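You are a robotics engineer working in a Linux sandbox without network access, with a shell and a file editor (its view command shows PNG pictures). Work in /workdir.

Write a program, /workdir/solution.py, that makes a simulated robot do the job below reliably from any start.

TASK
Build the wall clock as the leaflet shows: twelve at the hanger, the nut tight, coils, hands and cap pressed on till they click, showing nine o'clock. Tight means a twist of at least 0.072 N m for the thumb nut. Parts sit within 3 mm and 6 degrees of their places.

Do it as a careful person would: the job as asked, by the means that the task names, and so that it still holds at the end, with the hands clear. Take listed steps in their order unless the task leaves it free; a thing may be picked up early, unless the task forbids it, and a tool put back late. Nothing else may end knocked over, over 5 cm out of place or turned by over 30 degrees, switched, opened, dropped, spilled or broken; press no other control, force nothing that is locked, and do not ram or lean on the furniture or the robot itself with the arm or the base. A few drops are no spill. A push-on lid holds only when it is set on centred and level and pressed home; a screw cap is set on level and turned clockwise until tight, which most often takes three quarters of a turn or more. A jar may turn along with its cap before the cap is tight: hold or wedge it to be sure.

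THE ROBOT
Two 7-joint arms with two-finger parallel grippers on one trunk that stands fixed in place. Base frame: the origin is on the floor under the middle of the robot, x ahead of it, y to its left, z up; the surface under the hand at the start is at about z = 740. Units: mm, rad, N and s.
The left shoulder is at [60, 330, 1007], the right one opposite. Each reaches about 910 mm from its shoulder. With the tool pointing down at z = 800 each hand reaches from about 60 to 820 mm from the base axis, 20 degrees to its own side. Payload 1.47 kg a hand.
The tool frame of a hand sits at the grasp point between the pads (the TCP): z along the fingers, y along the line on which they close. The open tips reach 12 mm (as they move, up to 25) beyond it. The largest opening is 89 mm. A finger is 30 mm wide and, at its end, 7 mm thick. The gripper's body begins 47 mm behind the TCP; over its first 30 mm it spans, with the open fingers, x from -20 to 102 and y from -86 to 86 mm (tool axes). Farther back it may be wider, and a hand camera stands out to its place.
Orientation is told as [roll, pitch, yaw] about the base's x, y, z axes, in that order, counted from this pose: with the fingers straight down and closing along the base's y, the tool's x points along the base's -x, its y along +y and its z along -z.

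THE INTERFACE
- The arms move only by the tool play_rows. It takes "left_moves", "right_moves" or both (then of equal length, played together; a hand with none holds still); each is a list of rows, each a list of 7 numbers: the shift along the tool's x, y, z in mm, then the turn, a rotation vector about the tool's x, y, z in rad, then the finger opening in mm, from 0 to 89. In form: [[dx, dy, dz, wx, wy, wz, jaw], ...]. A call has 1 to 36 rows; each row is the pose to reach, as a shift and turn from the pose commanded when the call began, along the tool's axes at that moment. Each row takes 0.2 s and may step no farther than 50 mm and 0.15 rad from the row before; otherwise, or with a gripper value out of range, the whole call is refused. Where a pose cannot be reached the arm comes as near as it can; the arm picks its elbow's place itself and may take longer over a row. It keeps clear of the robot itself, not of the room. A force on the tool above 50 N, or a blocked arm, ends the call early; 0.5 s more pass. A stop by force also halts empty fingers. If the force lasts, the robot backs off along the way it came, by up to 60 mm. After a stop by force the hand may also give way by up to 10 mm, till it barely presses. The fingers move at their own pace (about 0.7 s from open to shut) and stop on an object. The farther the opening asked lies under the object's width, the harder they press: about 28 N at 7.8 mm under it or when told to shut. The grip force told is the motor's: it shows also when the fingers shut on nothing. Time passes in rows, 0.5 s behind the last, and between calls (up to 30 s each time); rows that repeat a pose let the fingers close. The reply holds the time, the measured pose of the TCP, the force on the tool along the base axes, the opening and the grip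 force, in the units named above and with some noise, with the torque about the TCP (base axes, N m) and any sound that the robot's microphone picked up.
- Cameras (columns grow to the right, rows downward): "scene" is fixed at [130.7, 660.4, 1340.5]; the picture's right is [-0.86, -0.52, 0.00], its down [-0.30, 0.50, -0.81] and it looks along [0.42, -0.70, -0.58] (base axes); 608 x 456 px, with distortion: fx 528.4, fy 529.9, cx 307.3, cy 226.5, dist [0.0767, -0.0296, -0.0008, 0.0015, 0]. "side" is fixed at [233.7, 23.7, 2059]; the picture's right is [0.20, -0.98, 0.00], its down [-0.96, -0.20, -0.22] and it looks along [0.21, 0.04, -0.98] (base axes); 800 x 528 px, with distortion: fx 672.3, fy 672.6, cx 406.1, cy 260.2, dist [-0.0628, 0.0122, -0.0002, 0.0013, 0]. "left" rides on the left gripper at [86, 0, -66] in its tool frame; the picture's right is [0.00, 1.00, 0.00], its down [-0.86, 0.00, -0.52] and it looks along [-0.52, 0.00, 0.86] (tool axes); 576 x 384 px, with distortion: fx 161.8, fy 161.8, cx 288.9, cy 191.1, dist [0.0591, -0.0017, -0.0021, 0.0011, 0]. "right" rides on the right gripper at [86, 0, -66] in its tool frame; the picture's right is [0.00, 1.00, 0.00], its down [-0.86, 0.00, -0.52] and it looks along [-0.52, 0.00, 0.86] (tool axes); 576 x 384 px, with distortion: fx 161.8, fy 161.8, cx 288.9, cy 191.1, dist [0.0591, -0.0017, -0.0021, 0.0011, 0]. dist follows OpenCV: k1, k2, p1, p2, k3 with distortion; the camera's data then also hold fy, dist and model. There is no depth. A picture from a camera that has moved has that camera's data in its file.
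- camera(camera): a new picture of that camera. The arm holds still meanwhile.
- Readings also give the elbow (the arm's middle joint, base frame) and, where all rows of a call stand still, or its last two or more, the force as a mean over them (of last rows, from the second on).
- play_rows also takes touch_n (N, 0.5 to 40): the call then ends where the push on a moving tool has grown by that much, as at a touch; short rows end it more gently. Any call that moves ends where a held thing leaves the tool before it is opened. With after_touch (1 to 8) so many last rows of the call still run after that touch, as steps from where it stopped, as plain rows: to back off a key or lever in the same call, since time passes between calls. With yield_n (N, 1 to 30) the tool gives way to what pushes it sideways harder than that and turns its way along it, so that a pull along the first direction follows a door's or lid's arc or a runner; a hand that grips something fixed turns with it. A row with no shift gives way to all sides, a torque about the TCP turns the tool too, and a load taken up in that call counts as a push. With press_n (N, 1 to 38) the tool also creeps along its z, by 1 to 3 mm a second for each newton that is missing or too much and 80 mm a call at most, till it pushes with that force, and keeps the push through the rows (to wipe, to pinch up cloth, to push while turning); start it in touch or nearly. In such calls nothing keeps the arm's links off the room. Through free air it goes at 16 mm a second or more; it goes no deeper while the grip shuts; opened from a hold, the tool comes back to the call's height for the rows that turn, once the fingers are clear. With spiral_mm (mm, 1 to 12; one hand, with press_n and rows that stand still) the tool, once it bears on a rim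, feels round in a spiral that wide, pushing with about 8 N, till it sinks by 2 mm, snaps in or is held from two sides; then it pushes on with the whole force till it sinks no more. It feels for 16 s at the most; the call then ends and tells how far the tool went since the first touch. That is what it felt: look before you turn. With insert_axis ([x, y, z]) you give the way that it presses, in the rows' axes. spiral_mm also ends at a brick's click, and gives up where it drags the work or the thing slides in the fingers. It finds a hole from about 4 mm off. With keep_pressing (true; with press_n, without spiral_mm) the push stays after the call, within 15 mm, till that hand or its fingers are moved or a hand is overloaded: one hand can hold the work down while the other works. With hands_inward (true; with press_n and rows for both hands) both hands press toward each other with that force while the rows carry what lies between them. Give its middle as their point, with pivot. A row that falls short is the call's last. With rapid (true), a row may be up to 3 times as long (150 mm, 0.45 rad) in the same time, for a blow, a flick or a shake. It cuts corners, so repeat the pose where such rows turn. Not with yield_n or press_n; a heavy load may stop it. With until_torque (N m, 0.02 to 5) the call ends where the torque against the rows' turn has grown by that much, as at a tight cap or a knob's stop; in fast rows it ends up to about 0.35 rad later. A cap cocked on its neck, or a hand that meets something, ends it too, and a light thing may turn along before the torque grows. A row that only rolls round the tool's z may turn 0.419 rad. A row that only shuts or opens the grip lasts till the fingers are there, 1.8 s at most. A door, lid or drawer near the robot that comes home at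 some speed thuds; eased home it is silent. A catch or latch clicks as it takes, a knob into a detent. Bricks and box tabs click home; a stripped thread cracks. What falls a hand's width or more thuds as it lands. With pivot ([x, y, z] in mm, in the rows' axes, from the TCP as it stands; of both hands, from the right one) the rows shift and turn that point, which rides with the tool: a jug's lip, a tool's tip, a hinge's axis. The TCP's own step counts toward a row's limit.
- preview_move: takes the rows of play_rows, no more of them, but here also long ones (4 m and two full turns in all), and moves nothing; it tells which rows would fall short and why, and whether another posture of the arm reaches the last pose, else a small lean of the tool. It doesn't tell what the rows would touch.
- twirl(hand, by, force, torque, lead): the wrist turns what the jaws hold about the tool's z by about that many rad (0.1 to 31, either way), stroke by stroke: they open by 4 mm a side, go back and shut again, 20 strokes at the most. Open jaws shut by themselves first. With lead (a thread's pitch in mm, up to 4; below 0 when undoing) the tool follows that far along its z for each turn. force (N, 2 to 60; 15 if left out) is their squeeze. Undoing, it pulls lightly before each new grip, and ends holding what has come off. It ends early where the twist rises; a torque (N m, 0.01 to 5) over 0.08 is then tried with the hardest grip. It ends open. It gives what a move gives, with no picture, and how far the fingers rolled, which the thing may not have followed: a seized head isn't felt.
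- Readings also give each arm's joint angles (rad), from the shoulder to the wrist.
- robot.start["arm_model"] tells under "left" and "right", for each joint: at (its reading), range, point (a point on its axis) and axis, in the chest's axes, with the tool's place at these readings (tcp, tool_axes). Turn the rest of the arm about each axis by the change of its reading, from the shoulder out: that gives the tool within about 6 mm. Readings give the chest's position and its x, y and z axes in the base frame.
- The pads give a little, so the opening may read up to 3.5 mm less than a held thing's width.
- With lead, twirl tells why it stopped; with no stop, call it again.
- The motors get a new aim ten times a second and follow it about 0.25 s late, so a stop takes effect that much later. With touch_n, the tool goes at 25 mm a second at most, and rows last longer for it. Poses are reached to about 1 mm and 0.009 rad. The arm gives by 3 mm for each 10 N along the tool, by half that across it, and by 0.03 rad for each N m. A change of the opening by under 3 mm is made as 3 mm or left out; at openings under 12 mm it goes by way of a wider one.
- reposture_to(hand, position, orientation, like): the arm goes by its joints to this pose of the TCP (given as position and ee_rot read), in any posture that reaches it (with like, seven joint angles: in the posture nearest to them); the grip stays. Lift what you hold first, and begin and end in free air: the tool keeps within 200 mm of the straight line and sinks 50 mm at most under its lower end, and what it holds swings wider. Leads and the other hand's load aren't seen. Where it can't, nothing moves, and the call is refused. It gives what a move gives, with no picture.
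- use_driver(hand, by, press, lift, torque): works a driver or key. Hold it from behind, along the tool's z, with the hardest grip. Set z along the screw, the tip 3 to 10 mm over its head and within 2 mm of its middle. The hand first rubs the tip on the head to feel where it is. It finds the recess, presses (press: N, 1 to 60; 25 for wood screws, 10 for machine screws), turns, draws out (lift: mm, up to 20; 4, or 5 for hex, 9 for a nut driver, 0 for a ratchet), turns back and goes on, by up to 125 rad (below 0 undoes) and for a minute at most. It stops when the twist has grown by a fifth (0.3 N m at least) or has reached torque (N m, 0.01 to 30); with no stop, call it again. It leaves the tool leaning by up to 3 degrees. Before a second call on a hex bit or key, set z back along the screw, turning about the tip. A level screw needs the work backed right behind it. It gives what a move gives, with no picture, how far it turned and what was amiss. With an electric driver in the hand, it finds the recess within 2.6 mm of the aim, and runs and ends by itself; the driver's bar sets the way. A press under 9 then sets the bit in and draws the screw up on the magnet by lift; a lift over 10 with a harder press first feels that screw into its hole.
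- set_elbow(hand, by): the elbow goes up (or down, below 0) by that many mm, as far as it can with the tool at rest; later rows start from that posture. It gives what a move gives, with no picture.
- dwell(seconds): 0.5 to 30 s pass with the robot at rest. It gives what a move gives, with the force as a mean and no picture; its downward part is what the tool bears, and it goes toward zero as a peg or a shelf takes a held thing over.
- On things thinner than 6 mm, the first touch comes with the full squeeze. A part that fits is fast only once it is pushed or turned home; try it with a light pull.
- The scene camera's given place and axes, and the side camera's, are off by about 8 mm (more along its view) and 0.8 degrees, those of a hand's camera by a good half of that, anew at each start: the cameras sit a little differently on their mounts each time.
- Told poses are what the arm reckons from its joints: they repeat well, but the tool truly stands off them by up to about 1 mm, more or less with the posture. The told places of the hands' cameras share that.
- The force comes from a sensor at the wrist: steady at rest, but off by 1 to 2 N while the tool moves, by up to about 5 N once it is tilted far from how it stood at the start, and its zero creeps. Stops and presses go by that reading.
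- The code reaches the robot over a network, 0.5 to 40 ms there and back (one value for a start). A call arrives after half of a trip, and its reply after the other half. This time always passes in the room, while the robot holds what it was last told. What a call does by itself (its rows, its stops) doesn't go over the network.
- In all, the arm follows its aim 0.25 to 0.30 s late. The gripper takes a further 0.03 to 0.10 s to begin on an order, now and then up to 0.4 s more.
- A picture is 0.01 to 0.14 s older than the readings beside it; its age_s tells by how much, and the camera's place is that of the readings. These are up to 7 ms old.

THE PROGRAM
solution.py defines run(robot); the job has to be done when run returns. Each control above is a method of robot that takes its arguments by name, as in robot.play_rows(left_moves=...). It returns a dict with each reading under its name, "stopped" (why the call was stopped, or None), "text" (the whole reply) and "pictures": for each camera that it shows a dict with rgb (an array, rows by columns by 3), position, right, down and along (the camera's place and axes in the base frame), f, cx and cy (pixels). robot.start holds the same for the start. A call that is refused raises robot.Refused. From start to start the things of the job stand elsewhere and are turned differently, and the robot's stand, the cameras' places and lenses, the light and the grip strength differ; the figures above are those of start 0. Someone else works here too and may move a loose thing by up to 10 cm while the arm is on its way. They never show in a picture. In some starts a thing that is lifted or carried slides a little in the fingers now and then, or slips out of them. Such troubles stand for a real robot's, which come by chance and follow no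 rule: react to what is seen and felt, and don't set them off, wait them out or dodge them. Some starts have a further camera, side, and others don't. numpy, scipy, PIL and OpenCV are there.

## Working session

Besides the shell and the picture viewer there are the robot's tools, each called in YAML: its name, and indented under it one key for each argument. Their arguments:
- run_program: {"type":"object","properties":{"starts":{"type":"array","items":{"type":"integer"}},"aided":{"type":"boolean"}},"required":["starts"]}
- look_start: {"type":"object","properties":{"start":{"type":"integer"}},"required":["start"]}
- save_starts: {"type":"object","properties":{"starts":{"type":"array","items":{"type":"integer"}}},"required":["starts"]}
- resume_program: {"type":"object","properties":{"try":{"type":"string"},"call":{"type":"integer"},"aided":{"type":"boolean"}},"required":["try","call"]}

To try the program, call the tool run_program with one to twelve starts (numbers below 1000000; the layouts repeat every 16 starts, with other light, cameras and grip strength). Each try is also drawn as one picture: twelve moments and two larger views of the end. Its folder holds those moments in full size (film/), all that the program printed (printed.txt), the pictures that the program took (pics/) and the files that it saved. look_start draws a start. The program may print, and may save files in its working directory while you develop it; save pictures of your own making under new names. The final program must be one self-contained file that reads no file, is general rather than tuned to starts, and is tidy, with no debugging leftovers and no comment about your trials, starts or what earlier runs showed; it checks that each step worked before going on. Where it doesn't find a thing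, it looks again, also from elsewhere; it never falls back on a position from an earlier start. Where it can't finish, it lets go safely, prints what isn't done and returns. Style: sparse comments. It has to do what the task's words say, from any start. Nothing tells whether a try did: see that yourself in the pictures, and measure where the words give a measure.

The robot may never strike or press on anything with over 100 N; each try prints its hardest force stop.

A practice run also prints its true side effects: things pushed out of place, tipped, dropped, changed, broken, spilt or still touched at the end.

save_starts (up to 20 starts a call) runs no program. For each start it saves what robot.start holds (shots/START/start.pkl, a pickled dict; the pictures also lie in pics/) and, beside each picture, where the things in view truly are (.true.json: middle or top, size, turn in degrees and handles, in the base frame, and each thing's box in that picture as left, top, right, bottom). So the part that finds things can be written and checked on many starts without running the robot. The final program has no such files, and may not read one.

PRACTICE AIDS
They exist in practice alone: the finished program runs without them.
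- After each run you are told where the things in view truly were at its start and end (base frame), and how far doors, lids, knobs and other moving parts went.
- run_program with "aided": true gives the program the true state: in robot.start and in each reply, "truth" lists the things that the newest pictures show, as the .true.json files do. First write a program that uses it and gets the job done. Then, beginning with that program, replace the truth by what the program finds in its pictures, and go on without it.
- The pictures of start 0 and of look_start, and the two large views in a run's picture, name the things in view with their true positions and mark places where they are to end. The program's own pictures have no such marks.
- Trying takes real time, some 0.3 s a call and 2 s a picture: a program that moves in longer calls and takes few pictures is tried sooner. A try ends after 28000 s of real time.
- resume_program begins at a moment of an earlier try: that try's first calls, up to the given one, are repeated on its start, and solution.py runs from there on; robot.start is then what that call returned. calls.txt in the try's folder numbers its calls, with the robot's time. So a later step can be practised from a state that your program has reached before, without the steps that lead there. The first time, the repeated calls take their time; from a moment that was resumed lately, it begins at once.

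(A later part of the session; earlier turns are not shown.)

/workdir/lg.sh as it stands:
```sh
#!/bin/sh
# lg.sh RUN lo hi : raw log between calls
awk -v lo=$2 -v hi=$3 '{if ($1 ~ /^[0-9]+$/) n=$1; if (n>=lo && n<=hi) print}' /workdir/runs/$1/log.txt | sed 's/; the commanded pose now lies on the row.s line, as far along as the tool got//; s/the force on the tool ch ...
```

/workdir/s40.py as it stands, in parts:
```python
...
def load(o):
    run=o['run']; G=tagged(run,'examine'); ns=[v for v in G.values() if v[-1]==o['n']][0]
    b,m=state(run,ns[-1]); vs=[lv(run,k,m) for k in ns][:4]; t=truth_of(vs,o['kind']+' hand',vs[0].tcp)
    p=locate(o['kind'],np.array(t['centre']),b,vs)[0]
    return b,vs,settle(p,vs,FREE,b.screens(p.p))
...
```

```bash
cd /workdir && grep -H "leant" runs/0[12]*/log.txt | sed -E 's/=\(.*\) ->/ ->/; s/runs.//; s/.log.txt//' | cut -c1-250; cat devlog.py | head -70; ./lg.sh 029_start3 58 66 200
```

```text
028_start3:93 play_rows right=(20, [-24.82, 0.06, 9.04, 0.0, 0.0, 0.0, 0.0]) touch_n=3 -> 227.0 [495.9, -106.4, 801.3] [0.045, 1.211, -1.531] [0.1, 0.1, 0.3] [-0.06, 0.0, 0.03] 11.6 24.1 ['the right forearm leant on something, up to 58 N', 'hardest p
028_start3:94 play_rows right -> 228.2 [492.0, -103.4, 821.9] [0.042, 1.213, -1.534] [0.1, 0.0, 0.5] [-0.09, 0.01, 0.03] 11.6 23.3 ['the right forearm leant on something, up to 12 N', 'hardest press of base, trunk or arm so far: 58 N', 'stops so far:
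029_start20:247 play_rows right -> 619.0 [625.4, 12.0, 863.7] [-0.7, 0.681, -2.826] [0.5, -1.2, -0.7] [0.17, 0.03, 0.11] 11.3 28.1 ['the right forearm leant on something, up to 57 N', 'hardest press of base, trunk or arm so far: 39 N', 'stops so far:
029_start20:248 play_rows right=(11, [-13.85, 11.01, 13.07, 0.0, 0.0, 0.0, 0.0]) touch_n=4.0 -> 621.4 [629.8, 8.8, 850.8] [-0.686, 0.691, -2.822] [0.8, -1.2, -0.5] [0.14, 0.06, 0.13] 11.3 28.0 ['the right forearm leant on something, up to 55 N', 'har
029_start3:70 play_rows right -> 168.9 [301.8, -331.4, 996.4] [0.035, -0.012, 3.114] [0.1, -1.0, -0.2] [0.1, -0.01, 0.0] 22.1 0.1 ['the right forearm leant on something, up to 31 N', 'stops so far: 1', 'stopped in row 19 (right hand): the arm was blo


import pickle as _pickle
_ARM_MODEL = {'left': {'at': [0.47176, -0.10681, 0.03508, 2.03174, 0.00401, 1.21632, -2.63597], 'range': [[-3.05433, 3.05433], [-2.02458, 2.05949], [-3.05433, 3.05433], [-0.05236, 3.15905], [-3.05433, 3.05433], [-1.65806, 3.10669], [-3.05433, 3.05433]], 'point': [[60.0, 330.0, 0.0], [60.0, 330.0, 0.0], [32.2, 344.2, 291.3], [77.8, 318.8, 296.9], [382.3, 150.0, 250.8], [382.3, 150.0, 250.8], [448.8, 113.2, 153.8]], 'axis': [[0.0, 0.0, -1.0], [0.4545, 0.8908, 0.0], [0.0949, -0.0484, -0.9943], [0.4853, 0.8743, 0.0037], [-0.8207, 0.454, 0.3469], [0.4841, 0.875, 0.0], [-0.0002, 0.0001, 1.0]], 'slides': [False, False, False, False, False, False, False], 'tcp': [448.8, 113.2, 4.0], 'tool_axes': [[-1.0, -0.0003, -0.0002], [-0.0003, 1.0, -0.0001], [0.0002, -0.0001, -1.0]]}, 'right': {'at': [1.71636, -0.81629, -1.17286, 2.0272, -0.73775, 1.52193, -2.4014], 'range': [[-3.05433, 3.05433], [-2.02458, 2.05949], [-3.05433, 3.05433], [-0.05236, 3.15905], [-3.05433, 3.05433], [-1.65806, 3.10669], [-3.05433, 3.05433]], 'point':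 [[60.0, -330.0, 0.0], [60.0, -330.0, 0.0], [91.0, -541.2, 200.7], [136.8, -520.4, 215.5], [426.7, -326.3, 256.2], [426.7, -326.3, 256.2], [482.8, -275.1, 159.2]], 'axis': [[0.0, 0.0, 1.0], [-0.9894, -0.1451, 0.0], [0.1057, -0.7209, 0.685], [-0.475, 0.5686, 0.6716], [0.7376, 0.6735, -0.0485], [-0.6743, 0.7385, -0.0002], [0.0003, 0.0001, -1.0]], 'slides': [False, False, False, False, False, False, False], 'tcp': [482.9, -275.1, 9.4], 'tool_axes': [[-1.0, 0.0001, -0.0003], [0.0001, 1.0, 0.0001], [0.0003, 0.0001, -1.0]]}}
class _Log:
    def __init__(s, robot):
        s._r = robot; s.start = dict(robot.start); s.start.setdefault('arm_model', _ARM_MODEL); s.Refused = robot.Refused; s.n = 0; s.tag = None; s.last = robot.start; s.k = 0; s.log = open('log.txt', 'w'); s.truth = {}
    def __getattr__(s, name):
        f = getattr(s._r, name)
        def call(**kw):
            r = f(**kw); s.n += 1
            if r.get('truth'):
                names = {t['name'] for t in r['truth']}
                s.truth = {k: t for k, t in s.truth.items() if t['name'] not in names}
                s.truth.update({(t['name'], tuple(t['centre'])): t for t in r['truth']})
            if name == 'camera':
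                s.k += 1
                _pickle.dump(dict(s.last, pictures=r['pictures'], truth=r.get('truth'), tag=s.tag), open('c%03d.pkl' % s.n, 'wb'))
                print(s.n, 'camera', kw['camera'], s.tag, file=s.log); return r
            if 'left_position' in r: s.last = r
            short = ' '.join('%s=%s' % (k.replace('_moves', ''), np.round(v, 2).tolist() if isinstance(v, (list, float)) and 'moves' not in k else v if 'moves' not in k else (len(v), [round(x, 2) for x in v[-1]])) for k, v in kw.items() if k != 'like')
            std = ('t:', 'left_', 'right_', 'chest', 'left joints', 'right joints')
            extra = [l for l in r['text'].split('\n') if not l.split(':')[0].endswith(('position', 'rot', 'force', 'torque', 'width', 'angles', 'elbow', 'axes', 'z of', 'truth')) and not l.startswith('t:')]
            side = 'right' if ('right_moves' in kw or 'right' in (kw.get('hand'), kw.get('camera'))) else 'left'
            print(s.n, name, short, '->', r.get('t'), *[r.get(side + k) for k in ('_position', '_ee_rot', '_force', '_ft_torque', '_gripper_width', '_gripper_force')], extra, file=s.log, flush=True)
            return r
        return call
_run = run
def run(robot):
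    _run(_Log(robot))
58 camera right ('seize', 'minute', 55)
   >>>   fit1 minute shift [0.7 0.3 0. ] tool [-0.7  0.   0.4] sc 0.62
59 right=(11, [11.99, 0.01, 20.7, 0.0, 0.0, 0.0, 23.8]) touch_n=4.0 -> 138.0 [718.1, -132.3, 782.2] [0.002, -0.522, 0.393] [0.3, 0.1, 0.4] [-0.02, 0.05, 0.01] 23.5 0.1 []
60 right=(3, [0.0, 0.0, 0.0, 0.0, 0.0, 0.0, 0.0]) -> 139.6 [718.1, -132.3, 782.2] [0.002, -0.522, 0.395] [0.3, -0.2, 0.3] [0.01, 0.05, 0.02] 11.9 24.0 []
   >>> seize right width 11.9 [0.1s]
61 right=(3, [-9.99, 0.01, -17.33, 0.0, 0.0, 0.0, 0.0]) -> 140.8 [717.8, -132.2, 801.4] [0.0, -0.522, 0.395] [0.4, 0.0, 0.1] [0.0, 0.05, 0.01] 11.9 23.7 []
   >>> plan_laying [ 467.4 -121.1  783.8] z_axis [ 0.76 -0.55 -0.34] -> minute p[ 487.  -135.4  783.6] yaw -34.9 tilt 80 sc 0.00 | err [-249.4  -15.4  -11.5] T2 dyaw -52.9 [0.0s]
62 right=(36, [146.46, 106.35, -201.08, 0.79, 0.99, -2.16, 0.0]) -> 148.6 [467.5, -120.6, 903.1] [0.005, 1.222, 2.518] [0.5, 0.5, 0.5] [0.02, 0.06, -0.13] 11.9 23.9 []
63 right=(7, [-87.74, 0.06, 31.97, -0.0, -0.0, 0.0, 0.0]) -> 150.5 [467.6, -121.8, 809.7] [0.005, 1.222, 2.518] [0.3, 0.1, 0.8] [0.06, 0.09, -0.07] 11.9 24.3 []
64 right=(20, [-24.91, -0.07, 8.97, 0.0, 0.0, 0.0, 0.0]) touch_n=3 -> 155.0 [467.3, -121.3, 785.9] [0.005, 1.222, 2.518] [0.6, 0.1, 1.0] [0.04, 0.05, -0.08] 11.9 23.7 ["stopped in row 20 (right hand):
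   >>> lower short 2.56 foot [ 487.  -135.6  785.7] F [0.6 0.1 1. ] [0.0s]
65 right=(16, [-7.71, 0.0, -21.2, -0.0, -0.0, 0.0, 0.0]) press_n=4.0 insert_axis=[-0.94, -0.0, 0.34] -> 158.7 [449.0, -107.6, 780.1] [0.005, 1.222, 2.518] [0.5, 0.2, 0.5] [0.03, 0.05, -0.08] 11.9 24.1
66 right=(3, [0.0, 0.0, 0.0, 0.0, 0.0, 0.0, 21.9]) -> 160.1 [449.0, -107.7, 780.1] [0.005, 1.222, 2.518] [0.5, 0.2, 0.4] [0.03, 0.05, -0.08] 22.1 0.1 []
```

```bash
cd /workdir && cat > s46.py <<'E'
import re,glob,math,numpy as np
from scipy.spatial.transform import Rotation
for f in sorted(glob.glob('runs/0[12]*/log.txt')):
    run=f.split('/')[1]
    if int(run[:3])<19: continue
    hits=[]
    for l in open(f):
        m=re.match(r'(\d+) play_rows right.*?-> [\d.]+ \[([^\]]*)\] \[([^\]]*)\]',l)
        if m:
            r=Rotation.from_euler('xyz',[float(x) for x in m[3].split(',')]).as_matrix()
            s=math.degrees(math.acos(r[2,2]))
            if s>37: hits.append((int(m[1]),round(s)))
    if hits: print(run,len(hits),hits[0],max(h[1] for h in hits))
E
python3 s46.py; cat p5_find.py | sed -n 1,400p | head -0; python3 - <<'E'
import pickle,glob
import numpy as np
# right elbow y relative to the wall over the pictures logged
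for d in sorted(glob.glob('/workdir/runs/02[0-9]_*')):
    lo=1e9;hi=0
    fs=sorted(glob.glob(d+'/c*.pkl'))
    if not fs: continue
    wall=None
    for f in fs[:3]:
        r=pickle.load(open(f,'rb'))
        for t in r.get('truth') or []:
            if t['name']=='clock case': wall=t['centre'][1]-650
    if wall is None: continue
    for f in fs[::3]:
        r=pickle.load(open(f,'rb'))
        lo=min(lo,r['right_elbow'][1]-wall); hi=max(hi,abs(r['right_joint angles'][2]))
    print(d[-12:],round(lo),round(hi,2),end=' | ')
E
```

```text
020_start4 4 (526, 70) 70
/020_start11 181 0.71 | s/020_start3 67 0.43 | s/020_start4 120 0.68 | s/020_start5 124 0.56 | s/020_start6 73 0.7 | s/020_start7 123 0.2 | /021_start11 247 0.11 | s/021_start6 124 0.41 | /022_start11 260 0.26 | s/022_start5 273 0.04 | /023_start10 44 0.42 | /023_start11 182 0.74 | /023_start12 107 0.67 | /023_start13 119 0.19 | s/023_start8 125 0.29 | s/023_start9 169 0.5 | s/024_start0 178 0.4 | /024_start12 192 0.48 | /024_start14 62 0.36 | /024_start15 119 0.52 | s/025_start0 176 0.48 | /025_start14 63 0.36 | /025_start17 122 0.78 | /025_start18 153 0.43 | /025_start19 134 0.33 | /025_start20 120 0.34 | s/026_start0 154 0.37 | /026_start14 63 0.37 | /026_start17 122 1.52 | /026_start19 84 0.72 | /026_start20 120 0.61 | /026_start21 118 0.6 | /027_start20 122 0.33 | s/027_start8 59 0.46 | /028_start20 121 0.68 | s/028_start3 50 0.46 | s/028_start8 126 0.39 | /029_start20 153 0.66 | s/029_start3 120 0.51 | s/029_start8 123 0.38 | Traceback (most recent call last):
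  File "/workdir/s46.py", line 11, in <module>
    s=math.degrees(math.acos(r[2,2]))
                   ~~~~~~~~~^^^^^^^^
ValueError: math domain error
```

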